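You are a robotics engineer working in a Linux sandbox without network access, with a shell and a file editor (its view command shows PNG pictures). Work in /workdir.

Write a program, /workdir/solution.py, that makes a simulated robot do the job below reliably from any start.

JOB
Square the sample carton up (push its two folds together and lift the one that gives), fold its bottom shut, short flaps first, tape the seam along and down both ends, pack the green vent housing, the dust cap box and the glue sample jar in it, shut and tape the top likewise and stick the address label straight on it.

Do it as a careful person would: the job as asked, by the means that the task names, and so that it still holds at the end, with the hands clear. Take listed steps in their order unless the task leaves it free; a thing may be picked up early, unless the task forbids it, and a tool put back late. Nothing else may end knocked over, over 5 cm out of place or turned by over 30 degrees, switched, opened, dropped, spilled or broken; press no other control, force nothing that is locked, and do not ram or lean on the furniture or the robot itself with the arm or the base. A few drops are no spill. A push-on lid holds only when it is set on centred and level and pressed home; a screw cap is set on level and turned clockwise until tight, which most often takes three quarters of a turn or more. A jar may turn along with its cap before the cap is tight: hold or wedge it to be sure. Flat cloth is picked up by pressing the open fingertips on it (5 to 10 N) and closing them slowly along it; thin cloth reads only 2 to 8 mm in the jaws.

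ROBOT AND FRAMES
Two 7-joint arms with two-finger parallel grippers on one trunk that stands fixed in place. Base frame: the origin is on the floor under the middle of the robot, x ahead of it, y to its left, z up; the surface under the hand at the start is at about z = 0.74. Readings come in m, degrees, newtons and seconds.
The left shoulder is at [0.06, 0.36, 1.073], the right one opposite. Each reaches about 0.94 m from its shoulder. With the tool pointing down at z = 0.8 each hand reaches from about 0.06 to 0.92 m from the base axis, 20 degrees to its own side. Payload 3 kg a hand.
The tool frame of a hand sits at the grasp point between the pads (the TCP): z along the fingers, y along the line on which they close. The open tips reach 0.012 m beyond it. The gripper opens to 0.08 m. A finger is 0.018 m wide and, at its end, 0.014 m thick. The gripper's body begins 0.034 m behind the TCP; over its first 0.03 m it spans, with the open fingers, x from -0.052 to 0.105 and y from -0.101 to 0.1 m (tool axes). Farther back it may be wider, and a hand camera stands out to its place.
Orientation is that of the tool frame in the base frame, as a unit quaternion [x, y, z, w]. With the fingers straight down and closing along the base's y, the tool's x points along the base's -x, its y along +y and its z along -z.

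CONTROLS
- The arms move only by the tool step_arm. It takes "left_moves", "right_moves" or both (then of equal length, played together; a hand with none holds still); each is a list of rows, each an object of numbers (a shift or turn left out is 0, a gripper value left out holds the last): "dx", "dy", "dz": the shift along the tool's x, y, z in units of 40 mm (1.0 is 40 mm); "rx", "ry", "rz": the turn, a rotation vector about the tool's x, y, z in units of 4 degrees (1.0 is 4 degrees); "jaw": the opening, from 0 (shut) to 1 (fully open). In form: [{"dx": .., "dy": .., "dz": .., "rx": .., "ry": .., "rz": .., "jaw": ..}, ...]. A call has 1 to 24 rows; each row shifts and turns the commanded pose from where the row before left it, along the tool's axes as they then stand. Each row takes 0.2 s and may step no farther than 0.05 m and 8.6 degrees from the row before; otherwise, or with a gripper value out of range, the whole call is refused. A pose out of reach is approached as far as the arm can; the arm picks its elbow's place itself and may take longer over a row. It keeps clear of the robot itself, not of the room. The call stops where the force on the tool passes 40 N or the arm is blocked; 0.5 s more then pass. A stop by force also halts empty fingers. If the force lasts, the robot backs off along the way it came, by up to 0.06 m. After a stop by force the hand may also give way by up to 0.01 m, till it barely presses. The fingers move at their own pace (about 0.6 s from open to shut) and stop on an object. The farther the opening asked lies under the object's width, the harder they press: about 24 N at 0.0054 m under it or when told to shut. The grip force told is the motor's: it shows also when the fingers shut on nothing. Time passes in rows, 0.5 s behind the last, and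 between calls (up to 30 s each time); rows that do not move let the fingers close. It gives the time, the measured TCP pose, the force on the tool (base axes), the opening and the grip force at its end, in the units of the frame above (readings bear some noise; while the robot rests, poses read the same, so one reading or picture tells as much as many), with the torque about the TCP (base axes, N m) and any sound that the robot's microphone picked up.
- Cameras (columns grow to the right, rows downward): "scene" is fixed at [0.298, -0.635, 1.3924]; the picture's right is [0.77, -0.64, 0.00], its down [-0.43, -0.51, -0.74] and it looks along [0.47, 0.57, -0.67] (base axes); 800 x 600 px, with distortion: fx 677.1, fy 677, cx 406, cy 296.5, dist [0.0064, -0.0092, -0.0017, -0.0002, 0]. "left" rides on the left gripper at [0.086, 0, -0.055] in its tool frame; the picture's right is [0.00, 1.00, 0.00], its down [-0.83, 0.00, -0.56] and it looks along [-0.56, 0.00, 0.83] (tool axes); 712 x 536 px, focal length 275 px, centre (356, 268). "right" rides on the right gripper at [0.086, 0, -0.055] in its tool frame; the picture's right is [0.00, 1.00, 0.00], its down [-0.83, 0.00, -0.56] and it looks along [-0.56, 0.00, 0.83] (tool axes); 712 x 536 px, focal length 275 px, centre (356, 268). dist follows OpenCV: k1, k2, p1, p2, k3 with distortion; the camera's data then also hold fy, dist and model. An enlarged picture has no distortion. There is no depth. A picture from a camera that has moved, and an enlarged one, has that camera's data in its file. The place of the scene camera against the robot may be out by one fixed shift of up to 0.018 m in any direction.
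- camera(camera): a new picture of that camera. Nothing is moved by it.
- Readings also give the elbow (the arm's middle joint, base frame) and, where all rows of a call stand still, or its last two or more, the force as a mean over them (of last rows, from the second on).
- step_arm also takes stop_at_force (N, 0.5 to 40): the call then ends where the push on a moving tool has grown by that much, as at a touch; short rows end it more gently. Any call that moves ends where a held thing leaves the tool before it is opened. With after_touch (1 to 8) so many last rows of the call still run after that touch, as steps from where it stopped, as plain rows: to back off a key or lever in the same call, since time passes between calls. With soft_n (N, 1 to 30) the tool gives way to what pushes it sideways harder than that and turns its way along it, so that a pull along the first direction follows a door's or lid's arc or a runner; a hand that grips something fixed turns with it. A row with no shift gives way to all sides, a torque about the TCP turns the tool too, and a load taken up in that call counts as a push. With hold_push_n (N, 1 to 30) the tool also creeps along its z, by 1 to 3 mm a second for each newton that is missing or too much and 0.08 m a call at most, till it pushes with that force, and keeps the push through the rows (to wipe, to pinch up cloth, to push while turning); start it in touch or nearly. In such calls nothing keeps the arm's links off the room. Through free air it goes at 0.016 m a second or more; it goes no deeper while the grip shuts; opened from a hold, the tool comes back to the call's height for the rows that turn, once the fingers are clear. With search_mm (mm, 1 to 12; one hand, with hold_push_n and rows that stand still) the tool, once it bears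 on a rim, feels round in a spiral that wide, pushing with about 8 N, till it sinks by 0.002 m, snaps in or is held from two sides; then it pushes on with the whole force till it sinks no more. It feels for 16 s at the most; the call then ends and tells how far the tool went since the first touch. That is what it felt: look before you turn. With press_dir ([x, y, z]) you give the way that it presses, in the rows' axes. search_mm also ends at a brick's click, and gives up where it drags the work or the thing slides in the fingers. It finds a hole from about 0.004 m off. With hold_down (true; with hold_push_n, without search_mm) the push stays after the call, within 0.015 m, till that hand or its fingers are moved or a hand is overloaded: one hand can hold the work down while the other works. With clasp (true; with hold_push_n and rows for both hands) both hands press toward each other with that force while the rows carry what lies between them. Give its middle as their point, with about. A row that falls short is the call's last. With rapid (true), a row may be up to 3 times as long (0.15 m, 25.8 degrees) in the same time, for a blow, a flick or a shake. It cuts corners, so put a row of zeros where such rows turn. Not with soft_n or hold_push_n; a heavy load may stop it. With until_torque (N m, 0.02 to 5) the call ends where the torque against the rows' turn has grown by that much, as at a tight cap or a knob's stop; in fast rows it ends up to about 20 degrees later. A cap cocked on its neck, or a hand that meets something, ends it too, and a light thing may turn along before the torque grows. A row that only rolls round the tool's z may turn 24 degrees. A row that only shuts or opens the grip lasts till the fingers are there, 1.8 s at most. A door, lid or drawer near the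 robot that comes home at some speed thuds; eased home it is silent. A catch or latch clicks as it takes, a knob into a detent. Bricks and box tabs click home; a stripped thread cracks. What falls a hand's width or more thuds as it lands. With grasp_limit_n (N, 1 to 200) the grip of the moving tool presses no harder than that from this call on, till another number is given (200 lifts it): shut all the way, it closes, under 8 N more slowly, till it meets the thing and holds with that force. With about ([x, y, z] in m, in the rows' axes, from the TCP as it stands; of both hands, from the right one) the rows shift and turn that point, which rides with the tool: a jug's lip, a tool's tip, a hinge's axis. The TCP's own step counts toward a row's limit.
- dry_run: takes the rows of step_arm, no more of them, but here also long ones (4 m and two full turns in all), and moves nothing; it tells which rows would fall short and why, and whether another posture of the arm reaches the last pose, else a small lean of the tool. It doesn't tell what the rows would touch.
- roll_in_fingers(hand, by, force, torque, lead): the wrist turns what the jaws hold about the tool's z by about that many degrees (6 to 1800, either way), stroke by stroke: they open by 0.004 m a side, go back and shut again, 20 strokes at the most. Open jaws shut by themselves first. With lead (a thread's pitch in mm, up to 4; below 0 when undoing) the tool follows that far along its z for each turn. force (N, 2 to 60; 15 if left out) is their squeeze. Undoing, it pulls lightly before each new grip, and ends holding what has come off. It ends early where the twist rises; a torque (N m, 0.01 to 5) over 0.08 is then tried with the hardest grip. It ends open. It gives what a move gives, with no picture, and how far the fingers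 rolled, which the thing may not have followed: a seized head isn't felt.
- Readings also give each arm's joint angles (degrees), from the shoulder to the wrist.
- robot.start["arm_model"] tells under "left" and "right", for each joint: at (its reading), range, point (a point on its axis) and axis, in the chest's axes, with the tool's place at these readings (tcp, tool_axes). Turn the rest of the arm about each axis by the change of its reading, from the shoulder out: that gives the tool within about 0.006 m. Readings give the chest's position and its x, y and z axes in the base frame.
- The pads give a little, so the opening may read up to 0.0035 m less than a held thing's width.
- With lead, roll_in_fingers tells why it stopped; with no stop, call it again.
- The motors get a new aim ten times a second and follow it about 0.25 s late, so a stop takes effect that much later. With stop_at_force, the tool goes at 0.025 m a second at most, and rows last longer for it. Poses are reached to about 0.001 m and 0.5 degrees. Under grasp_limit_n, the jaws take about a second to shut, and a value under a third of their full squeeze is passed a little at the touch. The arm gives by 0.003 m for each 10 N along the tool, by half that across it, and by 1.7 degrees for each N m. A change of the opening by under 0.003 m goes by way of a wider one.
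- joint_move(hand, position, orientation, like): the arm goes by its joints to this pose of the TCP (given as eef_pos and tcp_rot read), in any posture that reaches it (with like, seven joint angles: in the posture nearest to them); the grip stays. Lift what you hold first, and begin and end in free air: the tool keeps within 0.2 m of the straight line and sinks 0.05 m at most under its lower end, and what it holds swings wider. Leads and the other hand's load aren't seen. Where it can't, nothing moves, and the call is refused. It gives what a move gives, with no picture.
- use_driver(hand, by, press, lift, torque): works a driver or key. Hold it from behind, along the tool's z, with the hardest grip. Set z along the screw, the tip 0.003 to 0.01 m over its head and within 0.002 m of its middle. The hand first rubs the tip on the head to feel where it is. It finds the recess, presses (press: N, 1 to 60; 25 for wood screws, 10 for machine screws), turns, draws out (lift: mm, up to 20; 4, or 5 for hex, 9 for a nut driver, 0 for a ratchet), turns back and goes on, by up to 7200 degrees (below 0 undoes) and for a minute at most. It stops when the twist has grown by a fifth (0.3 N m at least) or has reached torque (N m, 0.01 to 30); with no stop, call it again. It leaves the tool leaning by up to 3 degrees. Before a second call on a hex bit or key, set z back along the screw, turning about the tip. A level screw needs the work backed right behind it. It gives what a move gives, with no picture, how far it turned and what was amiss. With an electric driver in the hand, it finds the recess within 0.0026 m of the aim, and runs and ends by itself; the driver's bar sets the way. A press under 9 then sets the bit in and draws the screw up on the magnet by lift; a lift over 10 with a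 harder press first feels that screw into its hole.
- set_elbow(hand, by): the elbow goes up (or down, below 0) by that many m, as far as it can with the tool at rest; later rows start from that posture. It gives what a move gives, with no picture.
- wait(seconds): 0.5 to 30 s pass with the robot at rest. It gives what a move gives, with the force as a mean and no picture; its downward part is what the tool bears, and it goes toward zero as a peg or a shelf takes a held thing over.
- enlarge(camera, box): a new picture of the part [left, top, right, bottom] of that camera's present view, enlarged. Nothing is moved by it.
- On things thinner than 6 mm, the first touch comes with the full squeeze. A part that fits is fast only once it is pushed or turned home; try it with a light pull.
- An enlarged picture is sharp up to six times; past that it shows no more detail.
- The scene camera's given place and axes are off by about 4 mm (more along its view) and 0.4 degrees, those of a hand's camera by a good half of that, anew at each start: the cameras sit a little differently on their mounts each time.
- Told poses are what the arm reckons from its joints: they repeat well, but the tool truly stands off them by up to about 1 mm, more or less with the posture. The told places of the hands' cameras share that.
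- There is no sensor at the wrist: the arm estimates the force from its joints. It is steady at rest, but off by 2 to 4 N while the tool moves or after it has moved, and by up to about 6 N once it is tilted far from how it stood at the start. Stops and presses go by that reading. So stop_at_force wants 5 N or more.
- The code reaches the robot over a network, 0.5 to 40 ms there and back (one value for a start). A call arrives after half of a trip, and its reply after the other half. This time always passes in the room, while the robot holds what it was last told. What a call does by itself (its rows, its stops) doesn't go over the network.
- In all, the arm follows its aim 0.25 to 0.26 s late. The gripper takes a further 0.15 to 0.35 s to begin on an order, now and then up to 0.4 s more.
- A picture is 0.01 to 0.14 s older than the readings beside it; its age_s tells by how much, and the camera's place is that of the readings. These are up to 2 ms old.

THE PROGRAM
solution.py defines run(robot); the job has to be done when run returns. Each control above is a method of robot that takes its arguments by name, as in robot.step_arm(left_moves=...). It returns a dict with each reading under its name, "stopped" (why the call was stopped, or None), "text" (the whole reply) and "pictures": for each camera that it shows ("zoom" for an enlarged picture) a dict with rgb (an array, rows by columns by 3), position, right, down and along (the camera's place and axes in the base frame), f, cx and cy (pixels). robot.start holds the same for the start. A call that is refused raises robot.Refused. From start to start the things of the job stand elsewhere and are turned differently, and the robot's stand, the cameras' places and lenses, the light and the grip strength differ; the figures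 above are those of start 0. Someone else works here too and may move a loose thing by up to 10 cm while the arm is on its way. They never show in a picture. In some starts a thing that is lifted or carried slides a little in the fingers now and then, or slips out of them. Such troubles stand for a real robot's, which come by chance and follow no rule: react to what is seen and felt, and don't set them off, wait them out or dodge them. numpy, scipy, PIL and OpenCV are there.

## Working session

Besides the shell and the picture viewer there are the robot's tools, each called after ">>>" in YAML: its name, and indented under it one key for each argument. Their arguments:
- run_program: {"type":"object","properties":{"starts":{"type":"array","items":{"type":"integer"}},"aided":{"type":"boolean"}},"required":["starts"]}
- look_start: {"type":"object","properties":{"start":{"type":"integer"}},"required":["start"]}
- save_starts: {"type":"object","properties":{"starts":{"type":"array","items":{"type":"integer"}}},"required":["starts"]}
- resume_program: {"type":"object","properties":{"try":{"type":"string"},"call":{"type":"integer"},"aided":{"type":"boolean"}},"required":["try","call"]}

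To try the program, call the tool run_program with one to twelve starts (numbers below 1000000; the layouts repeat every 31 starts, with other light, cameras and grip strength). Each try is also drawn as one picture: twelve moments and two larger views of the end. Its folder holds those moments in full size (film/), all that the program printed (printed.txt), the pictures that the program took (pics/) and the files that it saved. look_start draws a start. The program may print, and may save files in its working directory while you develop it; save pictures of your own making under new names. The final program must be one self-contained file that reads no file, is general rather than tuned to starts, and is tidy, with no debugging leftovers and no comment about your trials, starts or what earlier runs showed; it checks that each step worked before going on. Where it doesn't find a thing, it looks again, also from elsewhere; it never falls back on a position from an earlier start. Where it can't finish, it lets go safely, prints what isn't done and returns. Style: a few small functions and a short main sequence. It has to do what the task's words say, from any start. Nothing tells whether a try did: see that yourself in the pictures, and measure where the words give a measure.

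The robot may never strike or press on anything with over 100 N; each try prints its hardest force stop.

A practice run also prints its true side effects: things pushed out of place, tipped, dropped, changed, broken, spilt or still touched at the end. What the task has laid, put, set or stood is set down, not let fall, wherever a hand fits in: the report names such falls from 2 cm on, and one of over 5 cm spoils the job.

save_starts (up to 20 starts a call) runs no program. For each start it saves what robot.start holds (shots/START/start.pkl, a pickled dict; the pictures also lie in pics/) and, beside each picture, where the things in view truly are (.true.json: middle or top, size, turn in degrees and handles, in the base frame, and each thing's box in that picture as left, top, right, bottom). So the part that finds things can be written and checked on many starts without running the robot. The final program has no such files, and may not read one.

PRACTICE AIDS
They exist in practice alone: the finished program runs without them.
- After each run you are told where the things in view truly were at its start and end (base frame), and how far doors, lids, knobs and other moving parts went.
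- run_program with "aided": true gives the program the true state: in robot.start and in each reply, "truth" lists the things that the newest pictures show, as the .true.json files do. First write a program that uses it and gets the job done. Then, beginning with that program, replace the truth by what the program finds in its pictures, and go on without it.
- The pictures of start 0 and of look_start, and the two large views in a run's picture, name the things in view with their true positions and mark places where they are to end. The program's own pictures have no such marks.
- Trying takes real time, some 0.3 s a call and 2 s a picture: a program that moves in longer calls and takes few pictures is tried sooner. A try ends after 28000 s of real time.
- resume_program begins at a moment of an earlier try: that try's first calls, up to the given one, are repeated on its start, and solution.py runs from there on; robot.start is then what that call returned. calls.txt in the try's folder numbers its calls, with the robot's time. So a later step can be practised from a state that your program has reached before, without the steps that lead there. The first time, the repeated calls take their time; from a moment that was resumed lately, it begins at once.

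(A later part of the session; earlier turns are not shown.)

```bash
cd /workdir && sed -n 420,690p src/c_job.py
```

```text
    def pose(self, y, z, lean=0, twist=0, x=0.0):
        """The hand's pose when the gun leans forward and is twisted in the fingers, which give like a spring."""
        grip = self.lid @ at(x, y, z) @ rx(-lean) @ at(-0.002, -0.0325, self.length)
        return grip @ ry(90) @ rz(180) @ ry(-GUN_LEAN) @ rz(twist)

    def go(self, *stations, step=0.006):
        """Moves the roller; tells whether tape was heard coming off the roll."""
        self.hand.arms.heard = ""
        self.hand.move(*(self.pose(*station) for station in stations), step=step, hold=2)
        require_held(self.hand, GUN)
        return "rip" in self.hand.arms.heard

    def stick(self, *stations):
        """Tries one station after the other until tape is heard to take; gives the last one tried."""
        return next((station for station in stations if self.go(station, step=0.003)), stations[-1])

    def withdraw(self):
        y, z = self.felt()
        if y > 0.1:
            self.hand.move(self.pose(0.165, max(z, -0.02), 25), self.pose(0.16, 0.04, 5), self.pose(0.04, 0.04, x=-0.06), self.pose(0, 0.04, x=-0.18))
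        else:
            self.hand.move(at(z=0.04 - z) @ self.hand.aim, self.pose(y, 0.04, x=-0.18), step=0.02)

    def felt(self):
        """Where the roller really is."""
        return relative(self.lid, self.hand.pose() @ relative(self.pose(0, 0), self.lid))[1:3, 3]


def handy_place(hand, gun):
    """Where the gun has to lie for the hand to reach its grip."""
    return hand.within_reach(at(z=0.01) @ gun @ GUN_GRIP) @ np.linalg.inv(at(z=0.01) @ GUN_GRIP)


def slide_gun(hand, start, end):
    """Shifts the gun along the table by the end of its handle."""
    hold = at(-0.059) @ GUN_GRIP
    if not near(start, end, 0.008, 1):
        hand.move(at(z=0.05) @ start @ hold, start @ hold, jaw=0.055, step=0.02, hold=2)
        hand.grip(0)
        hand.move(end @ hold, step=0.008, hold=1)
        hand.grip(0.055)
        hand.move(at(z=0.1) @ hand.aim)


def take_gun(hand, bench):
    for _ in range(5):
        if not approach(bench, GUN, hand, GUN_GRIP, (0.16, 0.05)):
            continue
        gun = bench[GUN]
        bench.setdefault(GUN_HOME, gun)
        if not near(gun, handy_place(hand, gun), 0.008, 1):
            bench[GUN] = handy_place(hand, gun)
            slide_gun(hand, gun, bench[GUN])
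            continue
        hand.move(at(z=0.035) @ gun @ GUN_GRIP, jaw=0.055, hold=1)
        if hand.lower_to(gun @ GUN_GRIP) and abs(hand.grip(0) - 0.022) < 0.005:
            hand.move(at(z=0.1) @ hand.aim, step=0.02)
            return
        hand.grip(0.055)
    raise Failed("could not grasp the tape gun")


def put_gun_back(hand, bench):
    gun = handy_place(hand, bench[GUN_HOME])
    hand.move(GUN_WAYPOINT, at(z=0.07) @ gun @ GUN_GRIP)
    require_held(hand, GUN)
    hand.move(at(z=0.012) @ gun @ GUN_GRIP, step=0.02)
    hand.move(at(z=-0.001) @ gun @ GUN_GRIP, step=0.004, hold=2)
    hand.grip(0.055)
    hand.move(at(z=0.1) @ hand.aim)
    bench[GUN] = bench.pop(GUN_HOME)
    slide_gun(hand, gun, bench[GUN])


def hold_down(hand, place):
    """Presses both fingertips on the long flaps and makes sure that these lie shut."""
    pose = place @ abreast(1, 30, -0.008)
    hand.move(at(z=0.045) @ pose)
    hand.move(at(z=-0.012) @ pose, step=0.007, hold=2)
    require(abs(hand.pose()[2, 3] - pose[2, 3]) < 0.006, "the long flaps do not lie shut")


def straighten_gun(roller):
    """Nudges the gun against the long wall, as it droops in the fingers, and takes it before the far end."""
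    hand = roller.hand
    hand.move(GUN_WAYPOINT, roller.pose(-0.11, -0.03, x=-0.18))
    require_held(hand, GUN)
    hand.settle()
    hand.move(roller.pose(-0.1, -0.03, x=-0.15), roller.pose(-0.1, -0.03, x=-0.112), step=0.006, hold=2)
    hand.move(roller.pose(-0.1, -0.03, x=-0.125), roller.pose(-0.16, -FAR_TAIL, x=-0.12), roller.pose(-0.155, -FAR_TAIL), step=0.03)


def tape_far_end(roller):
    """Rolls up the far end wall; the hand keeps twisting to press, and a weak grip takes more twist."""
    lean, twist = -12, np.interp(roller.hand.read("gripper_force"), [17, 20, 25, 30], [12, 8, 4, 1])
    laid = roller.go((-0.144, -FAR_TAIL, lean), (-0.131, -FAR_TAIL, lean), step=0.004)
    y = roller.felt()[0] + 0.005
    if not (roller.go(*((y, -FAR_TAIL, lean, part) for part in sweep(0, twist, 2))) or laid):
        twist = roller.stick(*((y, -FAR_TAIL, lean, twist + more) for more in (3, 6)))[3]
    for z in (-0.027, -0.008):
        twist = roller.stick(*((y, z, lean, min(20, twist + more)) for more in (2, 5)))[3]
    roller.go(*((y, z, lean, part) for part in sweep(twist, 0, 3)))
    roller.length += CREEP * twist


def tape_top(roller, holder):
    roller.go((-0.14, 0, -12), (-0.135, 0.028, -10), (-0.11, 0.028, -8), (-0.11, 0.007, -8))
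    roller.length += roller.felt()[1] - 0.0125
    roller.go((-0.11, 0.009, -8), (-0.06, 0.009, -8))
    require(roller.hand.read("opening") < 0.025, "the roller sticks on the top")
    holder.move(at(z=0.055) @ holder.aim, step=0.01)
    hold_down(holder, roller.lid @ at(0.066, 0.04) @ rz(-90))
    along = ((y, np.interp(y, [-0.06, 0.04, 0.12], [-8, 0, 32])) for y in sweep(-0.06, 0.118, 0.006))
    roller.go(*((y, 0.009 - lean / 30000, lean) for y, lean in along))


def tape_near_end(roller):
    """Rolls down the near end wall, pushing nearly along the handle, and tips the blade onto the tape."""
    steep = np.interp(roller.hand.read("gripper_force"), [17, 26], [92, 74])
    over_edge = ((0.124 + 0.016 * sin(a), 0.012 * cos(a), np.interp(a, [0, 90], [32, steep])) for a in sweep(0, 90, 10))
    roller.go(*over_edge, (0.14, -0.008, steep))
    roller.hand.settle()
    roller.go((0.131, -0.008, steep), step=0.003)
    y = roller.felt()[0] - 0.004
    roller.go((y, -0.008, steep))
    for z in (-0.027, -NEAR_TAIL):
        roller.stick((y - 0.001, z, steep), (y - 0.003, z - 0.003, steep))
    for lean in (60, 50, 44, 40, 36, 33, 30):
        roller.go(*((y, -NEAR_TAIL, part, np.interp(part, [45, 70], [-4, 0])) for part in sweep(steep, lean)), step=0.015)
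        steep, cut = lean, "snap" in roller.hand.arms.heard
        if cut:
            break
    roller.go((y + 0.005, -NEAR_TAIL, lean), (0.165, -NEAR_TAIL, lean))
    require(cut, "the tape is not cut")


def tape_seam(arms, bench, rim):
    left, right = arms.hands
    lid = bench[CARTON] @ at(z=rim + LID)
    roller = Roller(right, lid)
    right.park()
    left.travel(lid @ at(0, 0.065, 0.085) @ abreast(1, 30, -0.008), lid[2, 3] + 0.1, jaw=OPEN)
    hold_down(left, lid @ at(0, 0.065))
    take_gun(right, bench)
    try:
        straighten_gun(roller)
        tape_far_end(roller)
        tape_top(roller, left)
        tape_near_end(roller)
    finally:
        left.move(at(z=0.05) @ left.aim, at(0, 0.12, 0.15) @ left.aim, step=0.02)
        roller.withdraw()
        put_gun_back(right, bench)
    check_tape(arms, lid)


# The label; its pose has +x from the free end toward the feeder

def by_tab(label, peeled, pitch, skew):
    """The pinch on the label's free end when that is bent up by pitch and a further length is peeled off."""
    return label @ at(peeled - 0.019) @ ry(pitch) @ at(-0.031 - peeled) @ rz(-skew) @ ry(-90) @ rz(-90) @ DOWN


def pinch_skew(hand, label):
    """The least slant of the pinch that keeps the wrist bent and the hand clear of the carton."""
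    bend = heading(label) - bearing(label[:3, 3] - hand.shoulder)
    return np.clip(bend - np.clip(bend, np.interp(label[1, 3], [0.05, 0.15], [13, 20]), np.interp(label[1, 3], [0, 0.05], [15, 45])), -24, 43)


def peel_label(arms, bench):
    hand = arms.left
    for _ in range(3):
        hand.travel(viewpoint(transform(bench[LABEL], (0, 0, FEEDER_HEIGHT)), -30, 0.22, 40), jaw=OPEN)
        label = find(bench, LABEL, hand) @ at(z=FEEDER_HEIGHT)
        skew = pinch_skew(hand, label)
        grasp = by_tab(label, 0, 35, skew)
        around = at(*label[:3, :3] @ (-0.006, 0, -0.01)) @ grasp
        hand.travel(at(*label[:3, :3] @ (-0.028, 0, 0.006)) @ around, TABLE + 0.24, jaw=0.04)
        hand.move(around, step=0.008)
        hand.move(grasp, jaw=0, step=0.003, hold=4)
        hand.move(by_tab(label, 0, 50, skew), by_tab(label, 0.12, 50, skew), step=0.006)
        if not label_on_feeder(hand, label):
            return skew
        hand.grip(OPEN)
    raise Failed("could not peel the label off")


def stick_label(arms, bench):
    carton = find_carton(arms, bench, RIM_UPRIGHT, SHUT)
    label = carton @ at(0.036, 0.024, RIM_UPRIGHT + LID) @ rz(-90)
    left, right = arms.hands

    def dab(x, y, z):
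        return label @ at(x, y, z + 0.007) @ rz(-30) @ ry(34) @ rz(-150) @ DOWN @ at(z=-TIP)

    right.park()
    skew = peel_label(arms, bench)
    left.travel(by_tab(label @ at(0.034, 0, 0.09), 0, 45, skew), TABLE + 0.26)
    left.move(by_tab(label @ at(0.034, 0, 0.065), 0, 45, skew), by_tab(label @ at(0.016, 0, 0.038), 0, 45, skew),
              by_tab(label @ at(z=0.002), 0, 57 + skew / 10, skew), step=0.005)
    right.travel(at(0, -0.08, 0.04) @ dab(0.046, -0.014, 0.012), TABLE + 0.2, jaw=0)
    right.move(dab(0.046, -0.014, 0.012), step=0.02)
    right.move(dab(0.046, -0.014, -0.006), step=0.004, hold=3)
    left.grip(0.02)
    free = at(*label[:3, :3] @ (-0.006, 0, 0.01)) @ left.aim
    left.move(free, at(*label[:3, :3] @ (-0.045, 0, 0)) @ free, step=0.003)
    left.move(at(*label[:3, :3] @ (-0.08, 0.1, 0.1)) @ free)
    left.park()
    for x, y in ((0, -0.018), (-0.038, -0.018), (-0.038, 0.018), (0, 0.018), (0.038, 0.018)):
        right.move(at(z=0.018) @ right.aim, dab(x, y, 0.012), dab(x, y, -0.006), step=0.006, hold=3)
    right.move(at(z=0.03) @ right.aim, step=0.01)
    check_label(right, label)


# The job

def let_go(arms):
    """Sets down whatever a hand still holds, opens the fingers and lifts them clear."""
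    for hand in arms.hands:
        with suppress(Failed, arms.robot.Refused):
            if hand.read("gripper_force") > 8 and 0.012 < hand.read("opening") < 0.06:
                hand.move(at(z=TABLE + 0.02 - hand.aim[2, 3]) @ hand.aim, step=0.005, stop_at_force=8)
        with suppress(Failed, arms.robot.Refused):
            hand.grip(min(OPEN, hand.read("opening") + 0.02))
        with suppress(Failed, arms.robot.Refused):
            hand.move(*hand.route(hand.aim, ABOVE_ALL)[:1], step=0.02)


def attempt(step, arms, *arguments, done=None):
    """Does a step, and again if it fails; done, if given, has the last word on whether it has worked."""
    for _ in range(3):
        try:
            step(arms, *arguments)
            worked = True
        except Failed as trouble:
            print(f"Trouble: {trouble}.")
            let_go(arms)
            worked = False
        if done() if done else worked:
            return
    raise Failed(f"{step.__name__.replace('_', ' ')} does not work")


def run(robot):
    arms, bench = Arms(robot), {}
    steps = [("find the things", lambda: survey(arms, bench)),
             ("clear the work area", lambda: clear_work_area(arms, bench)),
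             ("square the carton up", lambda: square_up(arms, bench)),
             ("fold the bottom", lambda: fold_shut(arms, bench, RIM_INVERTED)),
             ("tape the bottom", lambda: attempt(tape_seam, arms, bench, RIM_INVERTED)),
             ("turn the carton over", lambda: turn_over(arms, bench)),
             ("pack the goods", lambda: pack(arms, bench)),
             ("fold the top", lambda: fold_shut(arms, bench, RIM_UPRIGHT)),
             ("tape the top", lambda: attempt(tape_seam, arms, bench, RIM_UPRIGHT)),
             ("stick the label on", lambda: stick_label(arms, bench))]
    steps = choose(steps, arms, bench)
    try:
        while steps:
            begin(steps[0][0], arms, bench)
            steps[0][1]()
            steps.pop(0)
        for hand in arms.hands:
            hand.park()
    except (Failed, robot.Refused) as trouble:
        print(f"Stopped: {trouble}. Not done: {', '.join(name for name, _ in steps)}.")
        failed(arms)
        let_go(arms)
```

```bash
cd /workdir && cat src/b_see.py
```

```text
# Seeing

OWN_FINGERS = [[(x, side * y, z) for x, (y, z) in product((-0.014, 0.014), ((0.035, 0.016), (0.054, 0.016), (0.035, -0.04), (0.074, -0.04)))]
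               for side in (-1, 1)]
PAD_BORDER = np.vstack([lattice((0.0088, 0.0489, -0.003), (0.0088, 0.0489, 0.008), 0.001),
                        lattice((-0.007, 0.0489, -0.0044), (0.007, 0.0489, -0.0044), 0.001)])
WOOD = np.array([150, 116, 78])


def ramp(values, none, full):
    return np.clip((values - none) / (full - none), 0, 1)


def colours(rgb):
    """How much each pixel is of each colour, from 0 to 1."""
    r, g, b = np.log((rgb + 4) / float(WOOD[1])).transpose(2, 0, 1)
    white = ramp(r - b, 0.45, 0.25) * ramp(g, -0.25, 0.05) * ramp(r - g, -0.1, -0.05)
    magenta = ramp(r - g, 0.35, 0.65) * ramp(b - g, 0.03, 0.18)
    return {"green": ramp(abs(r - g + 0.2), 0.32, 0.16) * ramp(2 * g - r - b, 0.08, 0.18),
            "white": white, "magenta": magenta,
            "red": ramp(r - g, 0.6, 0.85) * ramp(abs(b - g + 0.15), 0.4, 0.28),
            "black": ramp(g, -0.45, -0.8) * ramp(abs(r - b), 0.55, 0.35),
            "brown": ramp(r - b, 0.3, 0.45),
            "orange": ramp(r - g, 0.3, 0.38) * ramp(b - g, -0.1, -0.25)}


def edge_field(rgb):
    """The colour gradient with its angle doubled, so that its sign drops out, and its length levelled off at 1."""
    smooth = cv2.GaussianBlur(np.log(rgb + 12), (0, 0), 0.9)
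    du, dv = (cv2.Sobel(smooth, -1, *order) / 8 for order in ((1, 0), (0, 1)))
    return np.dstack([(du * du - dv * dv).sum(2), (2 * du * dv).sum(2)]) / ((du * du + dv * dv).sum(2, keepdims=True) + 0.0025)


class View:
    """A picture of a hand's camera, taken with open fingers."""

    def __init__(self, picture, hand):
        self.axes = np.array([picture[axis] for axis in ("right", "down", "along")])
        self.origin = transform(hand.pose(), hand.camera)
        self.focus, self.centre = picture["f"], np.array([picture["cx"], picture["cy"]]) - 0.5
        self.rgb = cv2.GaussianBlur(np.float32(picture["rgb"] * hand.gain), (0, 0), 0.7)
        self.free = np.zeros(self.rgb.shape[:2], np.float32)
        self.free[:-60] = 1
        for finger in OWN_FINGERS:
            cv2.fillConvexPoly(self.free, cv2.convexHull(np.int32(self.pixels(transform(hand.pose(), finger)))), 0)
        self.colours = {name: ndimage.grey_closing(share, 7) * self.free for name, share in colours(self.rgb).items()}
        self.edges = edge_field(self.rgb) * self.free[..., None]

    def pixels(self, points):
        seen = (points - self.origin) @ self.axes.T
        return np.float32(self.focus * seen[..., :2] / np.maximum(seen[..., 2:], 0.005) + self.centre)

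    def sample(self, image, points):
        """The image's values at a two-dimensional array of points."""
        return cv2.remap(image, self.pixels(points), None, cv2.INTER_LINEAR)

    def edge_along(self, points, onward, blur):
        """How clearly (up to 1) an edge runs from each of the points toward its onward point."""
        u, v = np.moveaxis(self.pixels(onward) - self.pixels(points), 2, 0)
        seen = self.sample(cv2.GaussianBlur(self.edges, (0, 0), blur), points)
        return (seen[..., 0] * (v * v - u * u) - seen[..., 1] * 2 * u * v) / (u * u + v * v + 0.1)


def best_fit(score, spans, finest):
    """The parameters within their spans that score best, and their score; score takes one row for each candidate."""
    best, steps, reach = np.zeros(len(spans)), np.divide(spans, 6), 6
    while True:
        candidates = best + steps * np.array(list(product(range(-reach, reach + 1), repeat=len(spans))))
        scores = score(candidates)
        best = candidates[scores.argmax()]
        if steps[0] <= finest:
            return best, scores.max()
        steps, reach = steps / 2, 3


def calibrate(hand):
    """Finds the camera's true place from the pads' borders, and its colour cast from the wooden top."""
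    view = hand.look()
    pads, fingers = (np.vstack([(PAD_BORDER + (0, shift, 0)) * (1, side, 1) for side in (-1, 1)]) for shift in (-0.0007, 0.0007))

    def contrast(shifts):
        light, dark = (view.sample(view.rgb.min(2), transform(hand.pose(), points - shifts[:, None])) for points in (fingers, pads))
        return np.tanh((light - dark) / 100).mean(1)

    hand.camera = hand.camera + best_fit(contrast, (0.009, 0.009, 0.009), 0.0002)[0]
    table = view.sample(view.rgb * view.free[..., None], lattice((0.55, -0.9, TABLE), (0.95, 0.3, TABLE))[None])[0]
    hand.gain = WOOD / np.median(table[table[:, 0] > 1.4 * table[:, 2] + 1], axis=0)


def rectangle(length, width, z, x=0.0, y=0.0):
    """Points on its outline and their outward normals."""
    along = np.linspace(-0.42, 0.42, 7)
    marks = [((t, side / 2), (0, side)) for t, side in product(along, (-1, 1))]
    marks += [((side / 2, t), (side, 0)) for t, side in product(along[1:-1], (-1, 1))]
    return np.array([[(x + u * length, y + v * width, z), (*normal, 0)] for (u, v), normal in marks])


def circle(radius, z):
    return np.array([[(radius * cos(a), radius * sin(a), z), (cos(a), sin(a), 0)] for a in range(0, 360, 15)])


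# For each thing: the headings to try, and its coloured parts, each with the outlines of its top and perhaps its foot
LOOKS_LIKE = {
    HOUSING: (range(0, 180, 12), [("green", rectangle(0.095, 0.044, 0.028), rectangle(0.11, 0.054, 0.002))]),
    BOX: (range(0, 360, 12), [("magenta", rectangle(0.089, 0.0098, 0.036, y=0.0196)),
                              ("white", rectangle(0.089, 0.039, 0.036, y=-0.005), rectangle(0.089, 0.049, 0.001))]),
    JAR: ([0], [("black", circle(0.0225, 0.044), circle(0.0228, 0.034))]),
    GUN: (range(-90, 91, 6), [("red", circle(0.036, 0.054)),
                              ("red", rectangle(0.128, 0.022, 0.044, -0.125, -0.0265), rectangle(0.128, 0.022, 0.014, -0.125, -0.0265))]),
    LABEL: (range(-72, 73, 12), [("white", rectangle(0.115, 0.077, FEEDER_HEIGHT))])}


def placed(points, candidates):
    """The points of a thing for each candidate (x, y, heading) of its place."""
    x, y, angle = candidates.T[:, :, None]
    u, v, z = points.T
    return np.stack([x + u * cos(angle) - v * sin(angle), y + u * sin(angle) + v * cos(angle), z + 0 * x], axis=2)


def locate(view, name, left_end, level=TABLE):
    """How well (0 to 1) the thing's outlines fit where they fit best, and its pose there."""
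    headings, parts = LOOKS_LIKE[name]

    def fit(candidates, band):
        def stands_out(colour, outline):
            inner, outer = (view.sample(view.colours[colour], placed(outline[:, 0] + way * outline[:, 1] + (0, 0, level), candidates))
                            for way in (-band, band))
            return inner * (1 - outer)

        return np.mean([np.max([stands_out(colour, outline) for outline in outlines], 0).mean(1) for colour, *outlines in parts], 0)

    colour, outline = parts[0][:2]
    spots = lattice((0.53, -0.92, level + outline[0, 0, 2]), (0.98, left_end, level + outline[0, 0, 2]), 0.008)
    spots = spots[view.sample(cv2.dilate(view.colours[colour], np.ones((131 if name == BOX else 7,) * 2)), spots[None])[0] > 0.5]
    if not len(spots):
        return 0, at()
    candidates = [spots * (1, 1, 0) + (0, 0, angle) for angle in headings]
    start = np.vstack(candidates)[np.argmax([fit(some, 0.006) for some in candidates])]
    shift, _ = best_fit(lambda shifts: sum(fit(start + shifts, band) for band in (0.001, 0.0025, 0.004)), (0.012, 0.012, 12), 0.0003)
    x, y, angle = start + shift
    return fit(np.array([(x, y, angle)]), 0.005)[0], at(x, y, level) @ rz(angle)


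def wire(*corners):
    """Points along a chain of corners, each paired with a point a little farther along."""
    lines = [np.linspace(a, b, 3 + int(np.linalg.norm(np.subtract(b, a)) / 0.016)) for a, b in zip(corners, corners[1:])]
    return np.vstack([np.stack([line[1:-1], line[2:]], axis=1) for line in lines])


def mirrored(points, *axes):
    for axis in axes:
        points = np.vstack([points, points * (1 - 2 * np.eye(3)[axis])])
    return points


def flat_edges():
    outline = wire((0, 0.12, 0.008), (0.128, 0.12, 0.008), (0.131, -0.28, 0.008), (0, -0.28, 0.008))
    creases = wire((0.047, 0.12, 0.009), (0.047, -0.042, 0.009)), wire((0.051, -0.28, 0.009), (0.051, -0.042, 0.009), (0, -0.042, 0.009))
    return mirrored(np.vstack([outline, *creases, *[wire((0.05, -0.042, 0.008), (0.13, -0.042, 0.008))] * 5]), 0)


def carton_edges(rim, flap):
    """The standing carton with its long flaps bent inward by an angle; at SHUT it is taped."""
    x, y, crease = HALF_WIDTH + 0.002, HALF_LENGTH + 0.002, rim + LONG_CREASE
    body = [wire((x, 0, 0), (x, y, 0), (0, y, 0)), wire((x, y, 0), (x, y, crease), (x, 0, crease))]
    if flap == SHUT:
        top = [wire((x, y, crease), (0, y, crease)), wire((TAPE / 2, 0, rim + LID), (TAPE / 2, y, rim + LID))]
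    else:
        tip, height = x - FLAP * sin(flap), crease + FLAP * cos(flap)
        top = [wire((x, y, rim), (x, y, rim + FLAP), (0, y, rim + FLAP)), wire((x, y, crease), (tip, y - 0.004, height), (tip, 0, height))]
    return mirrored(np.vstack(body + top), 0, 1)


def fit_edges(views, edges, guess, spans):
    """How well (0 to about 1) a wire frame lies on the pictures' edges where it fits best, and its pose there."""
    def fit(shifts, blur):
        points, onward = (placed(edges[:, i] + (0, 0, TABLE), origin + shifts) for i in (0, 1))
        return np.mean([view.edge_along(points, onward, blur).mean(1) for view in views], 0)

    origin = np.r_[guess[:2, 3], heading(guess)]
    shifts = lattice(np.negative(spans) / (1, 1, 500), np.divide(spans, (1, 1, 500)), 0.008) * (1, 1, 500)
    scores = np.hstack([fit(some, 3) for some in np.array_split(shifts, 12)])
    options = [(start, *best_fit(lambda more: fit(start + more, 1.2), (0.009, 0.009, 4.5), 0.0004)) for start in shifts[scores.argsort()[-3:]]]
    start, more, score = max(options, key=lambda option: option[2])
    x, y, angle = origin + start + more
    return score / 0.45, at(x, y, TABLE) @ rz(angle)


# Finding the things and checking the work

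SURE, LIKELY, POSSIBLE = 0.85, 0.72, 0.45


def sight(view, bench, name):
    if name == FLAT:
        return fit_edges([view], flat_edges(), at(0.69, bench[FLAT][1, 3] if FLAT in bench else -0.22), (0.15, 0.2, 56))
    return locate(view, name, bench[NEIGHBOUR][1, 3] + 0.07)


def find(bench, name, hand):
    """Looks for a thing from where the hand is and, if need be, from round its last place."""
    last = bench[name]
    score, pose = sight(hand.look(), bench, name)
    if score < (POSSIBLE if near(last, pose, 0.008, 180) else SURE):
        for y, towards in ((0, -20), (-0.1, -60), (0.1, 20)):
            target, distance = (pose, 0.28) if score > POSSIBLE and not y else (at(y=y * hand.side) @ last, 0.36)
            hand.travel(hand.within_reach(viewpoint(target[:3, 3], towards * hand.side, distance)), TABLE + 0.24, jaw=OPEN)
            score, pose = max((score, pose), sight(hand.look(), bench, name), key=lambda sighting: sighting[0])
            if score > SURE:
                break
        require(score > LIKELY, f"the {name} is not to be seen")
    turned = 0 if name == JAR else wrap(heading(pose) - heading(last), 180 if name in GOODS else 360)
    bench[name] = at(*pose[:3, 3]) @ rz(heading(last) + turned)
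    return bench[name]


def survey(arms, bench):
    """Finds where the wooden top ends and where the things of the job lie."""
    arms.travel(lambda side: viewpoint((0.72, 0.23 * side - 0.13, TABLE), 0, 0.4), (), jaw=OPEN)
    for hand in arms.hands:
        calibrate(hand)
    left, right = (hand.look() for hand in arms.hands)
    top = np.array([lattice((0.56, y, TABLE), (0.86, y, TABLE)) for y in sweep(0.1, 0.6, 0.003)])
    bench[NEIGHBOUR] = at(*top[np.cumsum(left.sample(left.colours["brown"], top).mean(1) - 0.3).argmax()].mean(0))
    for name in (*GOODS, LABEL, FLAT, GUN):
        hand, view = (arms.right, right) if name in (FLAT, GUN) else (arms.left, left)
        score, bench[name] = sight(view, bench, name)
        if score < SURE:
            bench[name] = at(0.75, {FLAT: -0.22, GUN: -0.6}.get(name, 0.08), TABLE)
            arms.other(hand).park()
            find(bench, name, hand)


def find_carton(arms, bench, rim, flap):
    """Looks at the standing carton from both sides; it is sought near its last place first."""
    last, edges = bench[CARTON], carton_edges(rim, flap)
    for towards in (65, 80, 50):
        arms.travel(lambda side: viewpoint(transform(last, (0, 0, rim)), -towards * side, 0.38, 36), (), jaw=OPEN)
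        views = [hand.look() for hand in arms.hands]
        score, pose = fit_edges(views, edges, last, (0.04, 0.04, 12))
        stayed = score > POSSIBLE and near(last, pose, 0.012, 4)
        if not stayed:
            score, pose = fit_edges(views, edges, last, (0.13, 0.13, 36))
        if stayed or score > 0.6:
            bench[CARTON] = pose
            return pose
    raise Failed("the carton is not to be seen standing as it should")


def is_packed(hand, name):
    for towards in (50, 90, 10):
        hand.travel(hand.within_reach(viewpoint(transform(WORK, (0, 0, 0.03)), towards, 0.3, 5)), TABLE + 0.24, jaw=OPEN)
        score, pose = locate(hand.look(), name, WORK[1, 3] + HALF_LENGTH, TABLE + LID)
        if score > POSSIBLE and near(WORK, pose, HALF_LENGTH, 180):
            return True
    return False


def short_flap_angle(hand, crease):
    """How far the short flap under the hand is bent inward."""
    angles = sweep(0, 120, 2)
    edges = mirrored(wire((HALF_WIDTH - 0.003, 0, 0), (HALF_WIDTH - 0.003, 0, FLAP), (0, 0, FLAP)), 0)
    flaps = np.array([transform(crease @ at(y=hand.side * HALF_LENGTH) @ rx(hand.side * angle), edges) for angle in angles])
    return angles[hand.look().edge_along(flaps[:, :, 0], flaps[:, :, 1], 2).mean(1).argmax()]


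def tape_cover(views, lid):
    """The shares of the seam and of the two ends that are seen under tape from these ends."""
    def cover(view, points):
        return view.sample(view.colours["orange"], transform(lid, points)[None])

    seam = lattice((-0.016, 0.005 - HALF_LENGTH, 0), (0.016, HALF_LENGTH - 0.005, 0), 0.004)
    end = lattice((-0.016, HALF_LENGTH + 0.003, -0.054), (0.016, HALF_LENGTH + 0.003, -0.006), 0.004)
    left, right = views
    return np.maximum(cover(left, seam), cover(right, seam)).mean(), cover(left, end).mean(), cover(right, end * (1, -1, 1)).mean()


def check_tape(arms, lid):
    def before_end(side):
        hand = arms.left if side > 0 else arms.right
        return hand.within_reach(viewpoint(transform(lid, (0, side * HALF_LENGTH, -LID)), -20 if side > 0 else 125, 0.2, 48))

    arms.travel(before_end, (), lid[2, 3] + 0.094, jaw=OPEN)
    require(min(tape_cover([hand.look() for hand in arms.hands], lid)) > 0.85, "the tape does not cover the seam and both ends")


def label_on_feeder(hand, label):
    view = hand.look()
    return view.sample(view.colours["white"], transform(label, lattice((-0.01, -0.03, 0), (0.05, 0.03, 0)))[None]).mean() > 0.4


def check_label(hand, label):
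    hand.travel(viewpoint(label[:3, 3], 70, 0.2), TABLE + 0.2, jaw=OPEN)
    score, pose = locate(hand.look(), LABEL, label[1, 3] + 0.1, label[2, 3] - FEEDER_HEIGHT)
    require(score > POSSIBLE and abs(wrap(heading(pose) - heading(label), 180)) < 8, "the label does not lie straight on the carton")
```

```bash
cd /workdir && cat dev/log.py; cat mk lg sm; ls runs | tail -12
```

```text
# ---- development log
import pickle, sys, traceback
np.set_printoptions(precision=4, suppress=True, linewidth=200)
LOG, LOOKS, TRUTH, FRESH, COUNT = [], [], {}, {}, [0]
NAMES = {HOUSING: "green vent housing", BOX: "dust cap box", JAR: "glue sample jar", GUN: "red tape gun", LABEL: "address label", FLAT: "sample carton"}
def log(*a): LOG.append(" ".join(str(x) for x in a))
def where():
    f = sys._getframe(1); out = []
    while f:
        n = f.f_code.co_name
        if n == "_run" or n == "run": break
        if n not in ("play", "move", "both", "call", "<lambda>", "attempt", "look", "_play", "go", "_go", "_look", "<genexpr>"): out.append(n)
        f = f.f_back
    return "<".join(out[:2])
def ints(v): return ",".join(str(int(round(x))) for x in v)
class Spy:
    def __init__(s, robot): s._r = robot; s.start = robot.start; s.Refused = robot.Refused; s.take(robot.start)
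    def take(s, r):
        FRESH.clear(); FRESH.update({t["name"].replace("sample carton ", ""): t for t in r.get("truth", [])}); TRUTH.update(FRESH)
    def __getattr__(s, name):
        def call(**kw):
            r = getattr(s._r, name)(**kw); COUNT[0] += 1; s.take(r)
            extra = [l[:170] for l in r["text"].split("\n") if l and not (l.startswith(("left_", "right_", "chest", "clock", "stops so far")) or "joints allow" in l)]
            if name in ("camera", "enlarge"):
                for cam, p in r["pictures"].items():
                    if p: LOOKS.append(dict(tag=where(), call=COUNT[0], cam=cam, position=p["position"], truth=dict(FRESH)))
            elif extra: log("   !", COUNT[0], where(), *extra)
            return r
        return call
def state():
    g = lambda n: f"{FRESH[n]['now']:.0f}" if n in FRESH else "?"
    c = FRESH.get("sample carton")
    return (f"c[{ints(np.array(c['centre']) * 1000)} {c['yaw']:.0f} {c['tilt']}]" if c else "") + " w" + (g("left wall") if "left wall" in FRESH else g("right wall")) + "".join(" " + e[0] + ",".join(g(f"{w} {e} flap") for w in ("left", "right", "front", "back")) for e in ("bottom", "top"))
_play0 = Arms.play
def _play(self, paths, *a, **kw):
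    try: return _play0(self, paths, *a, **kw)
    finally:
        AIMS[COUNT[0]] = [h.aim.tolist() for h in self.hands]
        log(f"#{COUNT[0]} {self.reply['clock']:.0f}s {where()}", *(f"{h.name[0].upper()}[{ints(h.pose()[:3, 3] * 1000)}] e{ints(h.lag() * 1000)} F{ints(h.read('force'))} o{h.read('opening') * 1000:.1f} q({ints(h.read('joint angles'))})" for h in paths), "|", state())
Arms.play = _play
_go0 = Roller.go
def _go(s, *st, **k):
    v = _go0(s, *st, **k); LOG[-1] = LOG[-1].split("|")[0] + f"aim {st[-1][0]*1000:.1f},{st[-1][1]*1000:.1f},{ints(st[-1][2:])} felt {(s.felt() * 1000).round(1)} rot {difference(s.hand.aim, s.hand.pose())[1][2]:.2f} len {s.length*1000:.1f} g {s.hand.read('gripper_force'):.0f}"; return v
Roller.go = _go
_settle0 = Hand.settle
def _settle(self):
    _settle0(self); AIMS[COUNT[0]] = [h.aim.tolist() for h in self.arms.hands]
Hand.settle = _settle
def true_pose(name, src=TRUTH):
    if name == FLAT and "left wall" in src and src is TRUTH and not MOCK:
        a, b = (np.array(src[n]["centre"]) for n in ("left wall", "back wall")); return at(a[0], a[1], TABLE) @ rz(bearing(a - b) - 90) @ at(0, -.04)
    t = src[NAMES[name]]; pose = at(*t["centre"][:2], TABLE) @ rz(t["yaw"] + (90 if name in (FLAT, LABEL) else 0))
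    return pose @ at(.036, .008) if name == GUN else pose
FIRST, LAST, BENCH, AIM, AIMS, BASE, MOCK = 0, 99, {}, None, {}, 0, False
CAL = None
def resync(arms):
    for h, c in zip(arms.hands, CAL or ()): h.camera, h.gain = map(np.array, c)
    for h, a in zip(arms.hands, AIM or ()): h.aim = np.array(a)
def choose(steps, arms, bench):
    resync(arms)
    bench.update({k: at(v[0], v[1], TABLE) @ rz(v[2]) for k, v in BENCH.items()})
    if FIRST > 2: bench.setdefault(CARTON, WORK)
    return steps[FIRST:LAST + 1]
def begin(name, arms, bench):
    AIMS[-1] = [(np.array(h.camera).tolist(), np.array(h.gain).tolist()) for h in arms.hands]
    log(f"== {name} (call {COUNT[0]})", {k: (round(float(v[0, 3]), 4), round(float(v[1, 3]), 4), round(float(heading(v)), 1)) for k, v in bench.items()})
def failed(arms): log("FAILED", [f.name for f in traceback.extract_tb(sys.exc_info()[2])][2:], sys.exc_info()[1])
if "sight" in globals():
    _sight0, _fe0, _sf0, _tc0, _lg0 = sight, fit_edges, short_flap_angle, tape_cover, let_go
    def sight(view, bench, name):
        s, p = _sight0(view, bench, name); e = ""
        if NAMES[name] in FRESH: T = true_pose(name, FRESH); e = f"err {ints(difference(T, p)[0][:2] * 1000)},{wrap(heading(p) - heading(T), 180):.0f}"
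        log(f"   see {name} {s:.2f} at {ints(p[:2, 3] * 1000)},{heading(p):.0f} {e}"); return s, p
    def fit_edges(views, edges, guess, spans):
        s, p = _fe0(views, edges, guess, spans)
        if len(views) > 1: log(f"   see carton {s:.2f} off {ints(difference(guess, p)[0][:2] * 1000)},{difference(guess, p)[1][2]:.1f}")
        return s, p
    def short_flap_angle(*a): v = _sf0(*a); log("   see flap", v); return v
    def tape_cover(*a): v = _tc0(*a); log("   see tape", ints(np.array(v) * 100)); return v
    def let_go(arms): log("   TROUBLE", sys.exc_info()[1]); _lg0(arms)
_run = run
def run(robot):
    COUNT[0] = BASE; AIMS[BASE] = AIM
    try: _run(Spy(robot))
    except Exception: log("CRASH", traceback.format_exc()[-1200:]); print("CRASH")
    open("log.txt", "w").write("\n".join(LOG) + "\n"); pickle.dump(LOOKS, open("looks.pkl", "wb")); pickle.dump(AIMS, open("aims.pkl", "wb"))
#!/bin/bash
# mk aid|see [extra dev files] ; env PRE = python appended
cd /workdir; m=$1; shift
if [ $m = aid ]; then cat src/a_base.py src/c_job.py dev/log.py dev/aid.py "$@"; else cat src/a_base.py src/b_see.py src/c_job.py dev/log.py "$@"; fi > solution.py
echo "$PRE" >> solution.py; python3 -m py_compile solution.py
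#!/bin/bash
# lg first last : log lines of the last run (env D) by call number, without joints
cd /workdir; D=${D:-$(ls -d runs/* | tail -1)}
awk -v a=${1:-0} -v b=${2:-9999} '/^#/{n=substr($1,2)+0} n>=a&&n<=b' $D/log.txt | sed -E "${Q:-s/ q\([^)]*\)//g}" | sed -E "s/<[a-z_<>]+//; s/ o(79|80)\.[0-9]//g; s/ \{.*//" | cut -c1-${W:-230}
#!/usr/bin/env python3
# sm RUN : one-screen summary of each try of that run
import sys, glob, re
for D in sorted(glob.glob(f'/workdir/runs/{sys.argv[1]}*')):
    L = open(D + '/log.txt').read().split('\n') if glob.glob(D + '/log.txt') else []; n = ''; out = []; big = (0, '')
    for l in L:
        if l.startswith('#'):
            n = l.split()[0]
            for f in re.findall(r' F(-?\d+),(-?\d+),(-?\d+)', l): big = max(big, (round(sum(int(x) ** 2 for x in f) ** .5), n + l.split()[2].split('<')[0]))
        m = re.match(r'   see (.*?) (\d\.\d\d) (.*)', l)
        if m:
            e = re.search(r'(?:err|off) (-?\d+),(-?\d+)', l)
            if float(m[2]) < .68 or e and max(abs(int(e[1])), abs(int(e[2]))) > 5: out.append(n + l[2:])
        elif re.search(r'TROUBLE|FAILED|CRASH|Error|see flap ([0-7]\d?|8[01])\.|see tape (?!100,100,100)', l) or l.startswith('   !') and not re.search(r'heard: (rip(, )?|snap)+$', l): out.append(n + ' ' + l.strip()[:170])
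    print(D.split('/')[-1], 'calls', n, 'grip', re.findall(r' g (\d+)', '\n'.join(L))[:1], 'maxF', big, 'snaps', re.findall(r'! (\d+ \w+).*snap', '\n'.join(L)), open(D + '/printed.txt').read()[:300])
    for o in out[:14]: print('   ', o)
074_start114
075_start114
076_start124
076_start125
076_start126
076_start129
076_start131
076_start132
076_start137
076_start143
076_start148
076_start150
```

```bash
cd /workdir && ./sm 076 | cut -c1-260; Q='s/XXX//' D=runs/076_start124 ./lg 100 108; Q='s/XXX//' D=runs/076_start126 ./lg 105 112
```

```text
076_start124 calls #147 grip [] maxF (22, '#95hold_down') snaps [] Trouble: stopped in row 8 (left hand): the held thing left the tool; the commanded pose is now the measured one.
Trouble: the tape gun has slipped out of the fingers.
Trouble: the tape gun is not to be seen.
Trouble: the tape gun is not to be seen.
Stopped: tape seam does not work. Not done: tape th
    #12 ! 13 travel<set_aside stopped in row 8 (left hand): the held thing left the tool; the commanded pose is now the measured one
    #13 TROUBLE stopped in row 8 (left hand): the held thing left the tool; the commanded pose is now the measured one
    #37 ! 38 set_aside<clear_work_area stopped in row 4 (left hand): the force on the tool changed by as much as was asked; the commanded pose now lies on the row's line, as far 
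    #103 ! 104 straighten_gun<tape_seam heard: thud stopped in row 20 (right hand): the held thing left the tool; the commanded pose is now the measured one
    #107 TROUBLE the tape gun has slipped out of the fingers
    #116 see tape gun 0.21 at 939,-376,26 
    #118 see tape gun 0.26 at 971,-398,-1 
    #120 see tape gun 0.30 at 946,-365,32 
    #122 see tape gun 0.24 at 975,-396,-4 
    #122 TROUBLE the tape gun is not to be seen
    #132 see tape gun 0.21 at 940,-375,26 
    #134 see tape gun 0.24 at 972,-397,-1 
    #136 see tape gun 0.30 at 946,-364,32 
    #138 see tape gun 0.25 at 974,-396,-4 
076_start125 calls #325 grip ['22'] maxF (28, '#290hold_down') snaps ['126 tape_near_end', '301 tape_near_end', '304 withdraw'] Trouble: stopped in row 18 (left hand): the held thing left the tool; the commanded pose is now the measured one.
Stopped: stopped in row 3 (left hand): the force on the tool passed its limit at 40 N (the readings are from after the stop); the commanded pose is now the measured one. Not done: stick 
    #209 ! 210 travel<put_in heard: thud stopped in row 18 (left hand): the held thing left the tool; the commanded pose is now the measured one
    #210 TROUBLE stopped in row 18 (left hand): the held thing left the tool; the commanded pose is now the measured one
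    #222 see glue jar 0.61 at 547,246,-8 err 206,59,38
    #235 ! 236 put_in<pack the left wrist leant on something, up to 8 N
    #236 ! 237 grip<put_in the left wrist leant on something, up to 10 N
    #237 ! 238 put_in<pack the left wrist leant on something, up to 8 N
    #300 ! 301 tape_near_end<tape_seam heard: snap, rip, snap, rip
    #320 ! 321 peel_label<stick_label stopped in row 3 (left hand): the force on the tool passed its limit at 40 N (the readings are from after the stop); the commanded pose is no
    #321 FAILED ['stick_label', 'peel_label', 'move', '_play', 'play', 'require'] stopped in row 3 (left hand): the force on the tool passed its limit at 40 N (the readings are fr
    #321 TROUBLE stopped in row 3 (left hand): the force on the tool passed its limit at 40 N (the readings are from after the stop); the commanded pose is now the measured one
076_start126 calls #150 grip [] maxF (22, '#134hold_down') snaps [] Trouble: stopped in row 1 (right hand): the held thing left the tool; the commanded pose is now the measured one.
Trouble: the tape gun is not to be seen.
Trouble: the tape gun is not to be seen.
Stopped: tape seam does not work. Not done: tape the bottom, turn the carton over, pack the goods, fold 
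    #10 see label 0.70 at 938,-211,-27 err -70,-194,-60
    #12 see label 0.53 at 964,-229,-28 err -58,-224,-60
    #108 ! 109 straighten_gun<tape_seam stopped in row 22 (right hand): the held thing left the tool; the commanded pose is now the measured one
    #109 ! 110 tape_seam stopped in row 1 (right hand): the held thing left the tool; the commanded pose is now the measured one
    #110 TROUBLE stopped in row 1 (right hand): the held thing left the tool; the commanded pose is now the measured one
    #119 see tape gun 0.31 at 931,-497,-78 
    #121 see tape gun 0.29 at 942,-445,-33 
    #123 see tape gun 0.32 at 938,-447,-36 
    #125 see tape gun 0.30 at 943,-447,-22 
    #125 TROUBLE the tape gun is not to be seen
    #135 see tape gun 0.29 at 922,-474,-78 
    #137 see tape gun 0.29 at 940,-446,-41 
    #139 see tape gun 0.34 at 937,-448,-30 
    #141 see tape gun 0.29 at 943,-444,-35 
076_start129 calls #296 grip ['40'] maxF (24, '#258hold_down') snaps ['118 tape_near_end', '272 tape_near_end'] Stopped: stopped in row 4 (left hand): the force on the tool passed its limit at 40 N (the readings are from after the stop); the commanded pose is 

    #13 ! 14 set_aside<clear_work_area stopped in row 4 (left hand): the force on the tool changed by as much as was asked; the commanded pose now lies on the row's line, as far 
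    #203 ! 204 put_in<pack the left wrist leant on something, up to 5 N
    #204 ! 205 grip<put_in the left wrist leant on something, up to 4 N
    #281 see tape 99,100,100
    #291 ! 292 peel_label<stick_label stopped in row 4 (left hand): the force on the tool passed its limit at 40 N (the readings are from after the stop); the commanded pose is no
    #292 FAILED ['stick_label', 'peel_label', 'move', '_play', 'play', 'require'] stopped in row 4 (left hand): the force on the tool passed its limit at 40 N (the readings are fr
    #292 TROUBLE stopped in row 4 (left hand): the force on the tool passed its limit at 40 N (the readings are from after the stop); the commanded pose is now the measured one
076_start131 calls #325 grip ['38'] maxF (29, '#270hold_down') snaps ['130 tape_near_end', '284 tape_near_end'] 
    #1 see glue jar 1.00 at 759,26,-8 err 4,-6,-35
    #13 ! 14 set_aside<clear_work_area stopped in row 5 (left hand): the force on the tool changed by as much as was asked; the commanded pose now lies on the row's line, as far 
    #139 see tape 100,100,98
    #193 see dust cap box 0.63 at 604,300,-61 err -1,0,-1
    #215 ! 216 put_in<pack the left wrist leant on something, up to 5 N
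076_start132 calls #312 grip ['26'] maxF (32, '#257hold_down') snaps ['118 tape_near_end', '271 tape_near_end'] 
    #181 see dust cap box 0.64 at 642,222,142 err 1,0,1
    #186 ! 187 put_in<pack stopped in row 4 (left hand): the force on the tool changed by as much as was asked; the commanded pose now lies on the row's line, as far along as the 
    #202 ! 203 put_in<pack the left wrist leant on something, up to 6 N
    #203 ! 204 grip<put_in the left wrist leant on something, up to 5 N
    #204 ! 205 put_in<pack the left wrist leant on something, up to 5 N
    #280 see tape 96,100,99
    #283 see carton 0.82 off -7,-1,-1.5
076_start137 calls #78 grip [] maxF (5, '#42lower_to') snaps [] Trouble: stopped in row 9 (left hand): the held thing left the tool; the commanded pose is now the measured one.
Trouble: the dust cap box is not to be seen.
Trouble: the dust cap box is not to be seen.
Stopped: set aside does not work. Not done: clear the work area, square the carton up, fold the b
    #43 ! 44 travel<set_aside stopped in row 9 (left hand): the held thing left the tool; the commanded pose is now the measured one
    #44 TROUBLE stopped in row 9 (left hand): the held thing left the tool; the commanded pose is now the measured one
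    #50 see dust cap box 0.18 at 683,292,114 err -245,-183,55
    #52 see dust cap box 0.00 at 0,0,0 err 357,-617,-59
    #54 see dust cap box 0.00 at 0,0,0 err 357,-617,-59
    #56 see dust cap box 0.00 at 0,0,0 err 357,-617,-59
    #56 TROUBLE the dust cap box is not to be seen
    #63 see dust cap box 0.23 at 678,302,176 err -251,-192,-62
    #65 see dust cap box 0.00 at 0,0,0 err 357,-617,-59
    #67 see dust cap box 0.00 at 0,0,0 err 357,-617,-59
    #69 see dust cap box 0.00 at 0,0,0 err 357,-617,-59
    #69 TROUBLE the dust cap box is not to be seen
    #74 FAILED ['clear_work_area', 'attempt'] set aside does not work
    #74 TROUBLE set aside does not work
076_start143 calls #379 grip ['35'] maxF (27, '#324hold_down') snaps ['144 tape_near_end', '338 tape_near_end'] Trouble: stopped in row 7 (left hand): the held thing left the tool; the commanded pose is now the measured one.
Trouble: stopped in row 17 (left hand): the held thing left the tool; the commanded pose is now the measured one.

    #13 ! 14 set_aside<clear_work_area stopped in row 4 (left hand): the force on the tool changed by as much as was asked; the commanded pose now lies on the row's line, as far 
    #187 ! 188 travel<put_in stopped in row 7 (left hand): the held thing left the tool; the commanded pose is now the measured one
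    #188 TROUBLE stopped in row 7 (left hand): the held thing left the tool; the commanded pose is now the measured one
    #245 ! 246 travel<put_in heard: thud stopped in row 17 (left hand): the held thing left the tool; the commanded pose is now the measured one
    #246 TROUBLE stopped in row 17 (left hand): the held thing left the tool; the commanded pose is now the measured one
    #269 ! 270 put_in<pack the left wrist leant on something, up to 10 N
    #270 ! 271 grip<put_in the left wrist leant on something, up to 13 N
    #271 ! 272 put_in<pack the left wrist leant on something, up to 9 N
076_start148 calls #323 grip ['29'] maxF (26, '#268hold_down') snaps ['127 tape_near_end', '282 tape_near_end'] Trouble: stopped in row 8 (left hand): the force on the tool passed its limit at 40 N (the readings are from after the stop); the commanded pose is 

    #38 ! 39 break_open<open_up stopped in row 8 (left hand): the force on the tool passed its limit at 40 N (the readings are from after the stop); the commanded pose is now the
    #39 TROUBLE stopped in row 8 (left hand): the force on the tool passed its limit at 40 N (the readings are from after the stop); the commanded pose is now the measured one
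    #213 ! 214 put_in<pack the left wrist leant on something, up to 5 N
    #214 ! 215 grip<put_in the left wrist leant on something, up to 5 N
076_start150 calls #322 grip ['42'] maxF (26, '#267hold_down') snaps ['118 tape_near_end', '281 tape_near_end'] 
    #127 see tape 99,100,100
    #182 see dust cap box 0.18 at 689,146,-122 err -60,-1,-1
    #189 see dust cap box 0.64 at 659,94,-120 err 0,0,1
    #212 ! 213 put_in<pack the left wrist leant on something, up to 4 N
#100 220s take_gun R[688,-548,806] e0,1,0 F0,0,0 o55.0 q(-15,37,-1,110,14,24,-37) | c[615,-237,871 -19 90] w89 b90,90,90,90 t0,?,1,1
#101 223s lower_to R[687,-548,771] e0,1,0 F0,0,0 o55.0 q(-16,42,0,108,14,21,-38) | c[615,-237,871 -19 90] w89 b90,90,90,90 t0,?,1,1
#102 224s grip R[688,-548,771] e0,1,0 F1,-1,0 o22.1 q(-16,42,0,108,14,20,-38) | c[615,-237,871 -19 90] w89 b90,90,90,90 t0,?,1,1
#103 226s take_gun R[688,-549,872] e0,0,1 F-1,-1,-4 o21.8 q(-14,30,-3,111,12,30,-35) | c[615,-237,871 -19 90] w89 b90,90,90,90 t0,?,1,1
   ! 104 straighten_gun heard: thud stopped in row 20 (right hand): the held thing left the tool; the commanded pose is now the measured one
#104 230s straighten_gun R[717,-380,1074] e0,0,0 F-1,2,1 o0.0 q(-19,23,0,104,82,82,53) | c[615,-237,871 -19 90] w89 b90,90,84,84 t0,?,1,0
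#105 233s tape_seam L[583,-18,1086] e-1,0,10 F0,-3,0 q(13,5,24,120,-22,27,34) | c[614,-237,871 -19 90] w88 b88,90,53,53 t0,?,1,0
#106 235s withdraw R[718,-381,1145] e0,-1,0 F-2,2,-1 o0.0 q(-19,18,0,102,81,84,60) | c[614,-237,871 -19 90] w88 b88,90,53,53 t0,?,1,0
#107 239s put_gun_back R[689,-550,841] e2,-1,0 F0,0,0 o0.0 q(-16,33,0,110,11,27,-36) | c[614,-237,871 -19 90] w88 b88,90,53,53 t0,?,1,0
   TROUBLE the tape gun has slipped out of the fingers
#108 240s grip L[583,-18,1087] e-2,0,10 F-1,-2,0 q(13,5,24,120,-23,27,34) | c[614,-237,871 -19 90] w88 b88,90,53,53 t0,?,1,0
#105 233s take_gun R[821,-646,807] e0,-1,1 F0,1,0 o54.7 q(-18,66,-6,55,15,50,-36) | c[616,-238,871 -20 90] w89 b90,90,90,90 t0,?,2,0
#106 235s lower_to R[821,-645,772] e-1,0,0 F1,1,0 o54.7 q(-18,71,-6,52,15,48,-36) | c[616,-238,871 -20 90] w89 b90,90,90,90 t0,?,2,0
#107 237s grip R[821,-645,771] e-1,0,0 F1,2,-1 o22.0 q(-18,71,-6,52,14,48,-36) | c[616,-238,871 -20 90] w89 b90,90,90,90 t0,?,2,0
#108 238s take_gun R[820,-646,870] e-2,0,-1 F2,0,-5 o22.0 q(-18,59,-7,58,13,54,-35) | c[616,-238,871 -20 90] w89 b90,90,90,90 t0,?,2,0
   ! 109 straighten_gun stopped in row 22 (right hand): the held thing left the tool; the commanded pose is now the measured one
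#109 245s straighten_gun R[717,-380,1075] e0,0,0 F2,2,-1 o0.0 q(-14,23,-6,105,84,84,53) | c[616,-238,871 -20 90] w88 b90,90,83,83 t0,?,2,0
   ! 110 tape_seam stopped in row 1 (right hand): the held thing left the tool; the commanded pose is now the measured one
#110 245s tape_seam L[586,-139,948] e0,0,0 F0,-2,8 q(51,29,-8,106,-28,18,50) | c[616,-238,871 -20 90] w88 b89,90,78,78 t0,?,2,0
   TROUBLE stopped in row 1 (right hand): the held thing left the tool; the commanded pose is now the measured one
#111 246s grip L[586,-139,948] e0,0,0 F0,-1,9 q(51,29,-8,106,-28,18,50) | c[616,-238,871 -20 90] w88 b89,90,78,78 t0,?,2,0
#112 248s let_go L[586,-138,1036] e0,1,-4 F1,-1,1 q(48,21,-4,104,-24,28,43) | c[616,-237,871 -20 90] w88 b88,90,53,53 t0,?,1,0
```

```bash
cd /workdir && ls runs/076_start124 runs/076_start124/film; ls runs/076_start124/pics | tail -22 | tr '\n' ' '; sed -n 100,108p runs/076_start124/calls.txt | cut -c1-200
```

```text
runs/076_start124:
aims.pkl
calls.txt
film
film.png
log.txt
looks.pkl
pics
printed.txt
solution.py

runs/076_start124/film:
00_0s.png
01_19s.png
02_38s.png
03_64s.png
04_85s.png
05_103s.png
06_118s.png
07_144s.png
08_175s.png
09_209s.png
10_246s.png
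11_288s.png
111_right.json 111_right.png 123_right.json 123_right.png 125_right.json 125_right.png 146_right.json 146_right.png 148_right.json 148_right.png 150_right.json 150_right.png 153_right.json 153_right.png 163_right.json 163_right.png 166_right.json 166_right.png 168_right.json 168_right.png 170_right.json 170_right.png 100 220.2 s step_arm
101 222.6 s step_arm
102 224.2 s step_arm
103 225.7 s step_arm
104 230.5 s step_arm
105 233.2 s step_arm
106 234.7 s step_arm
107 239.4 s step_arm
108 240.1 s step_arm
```

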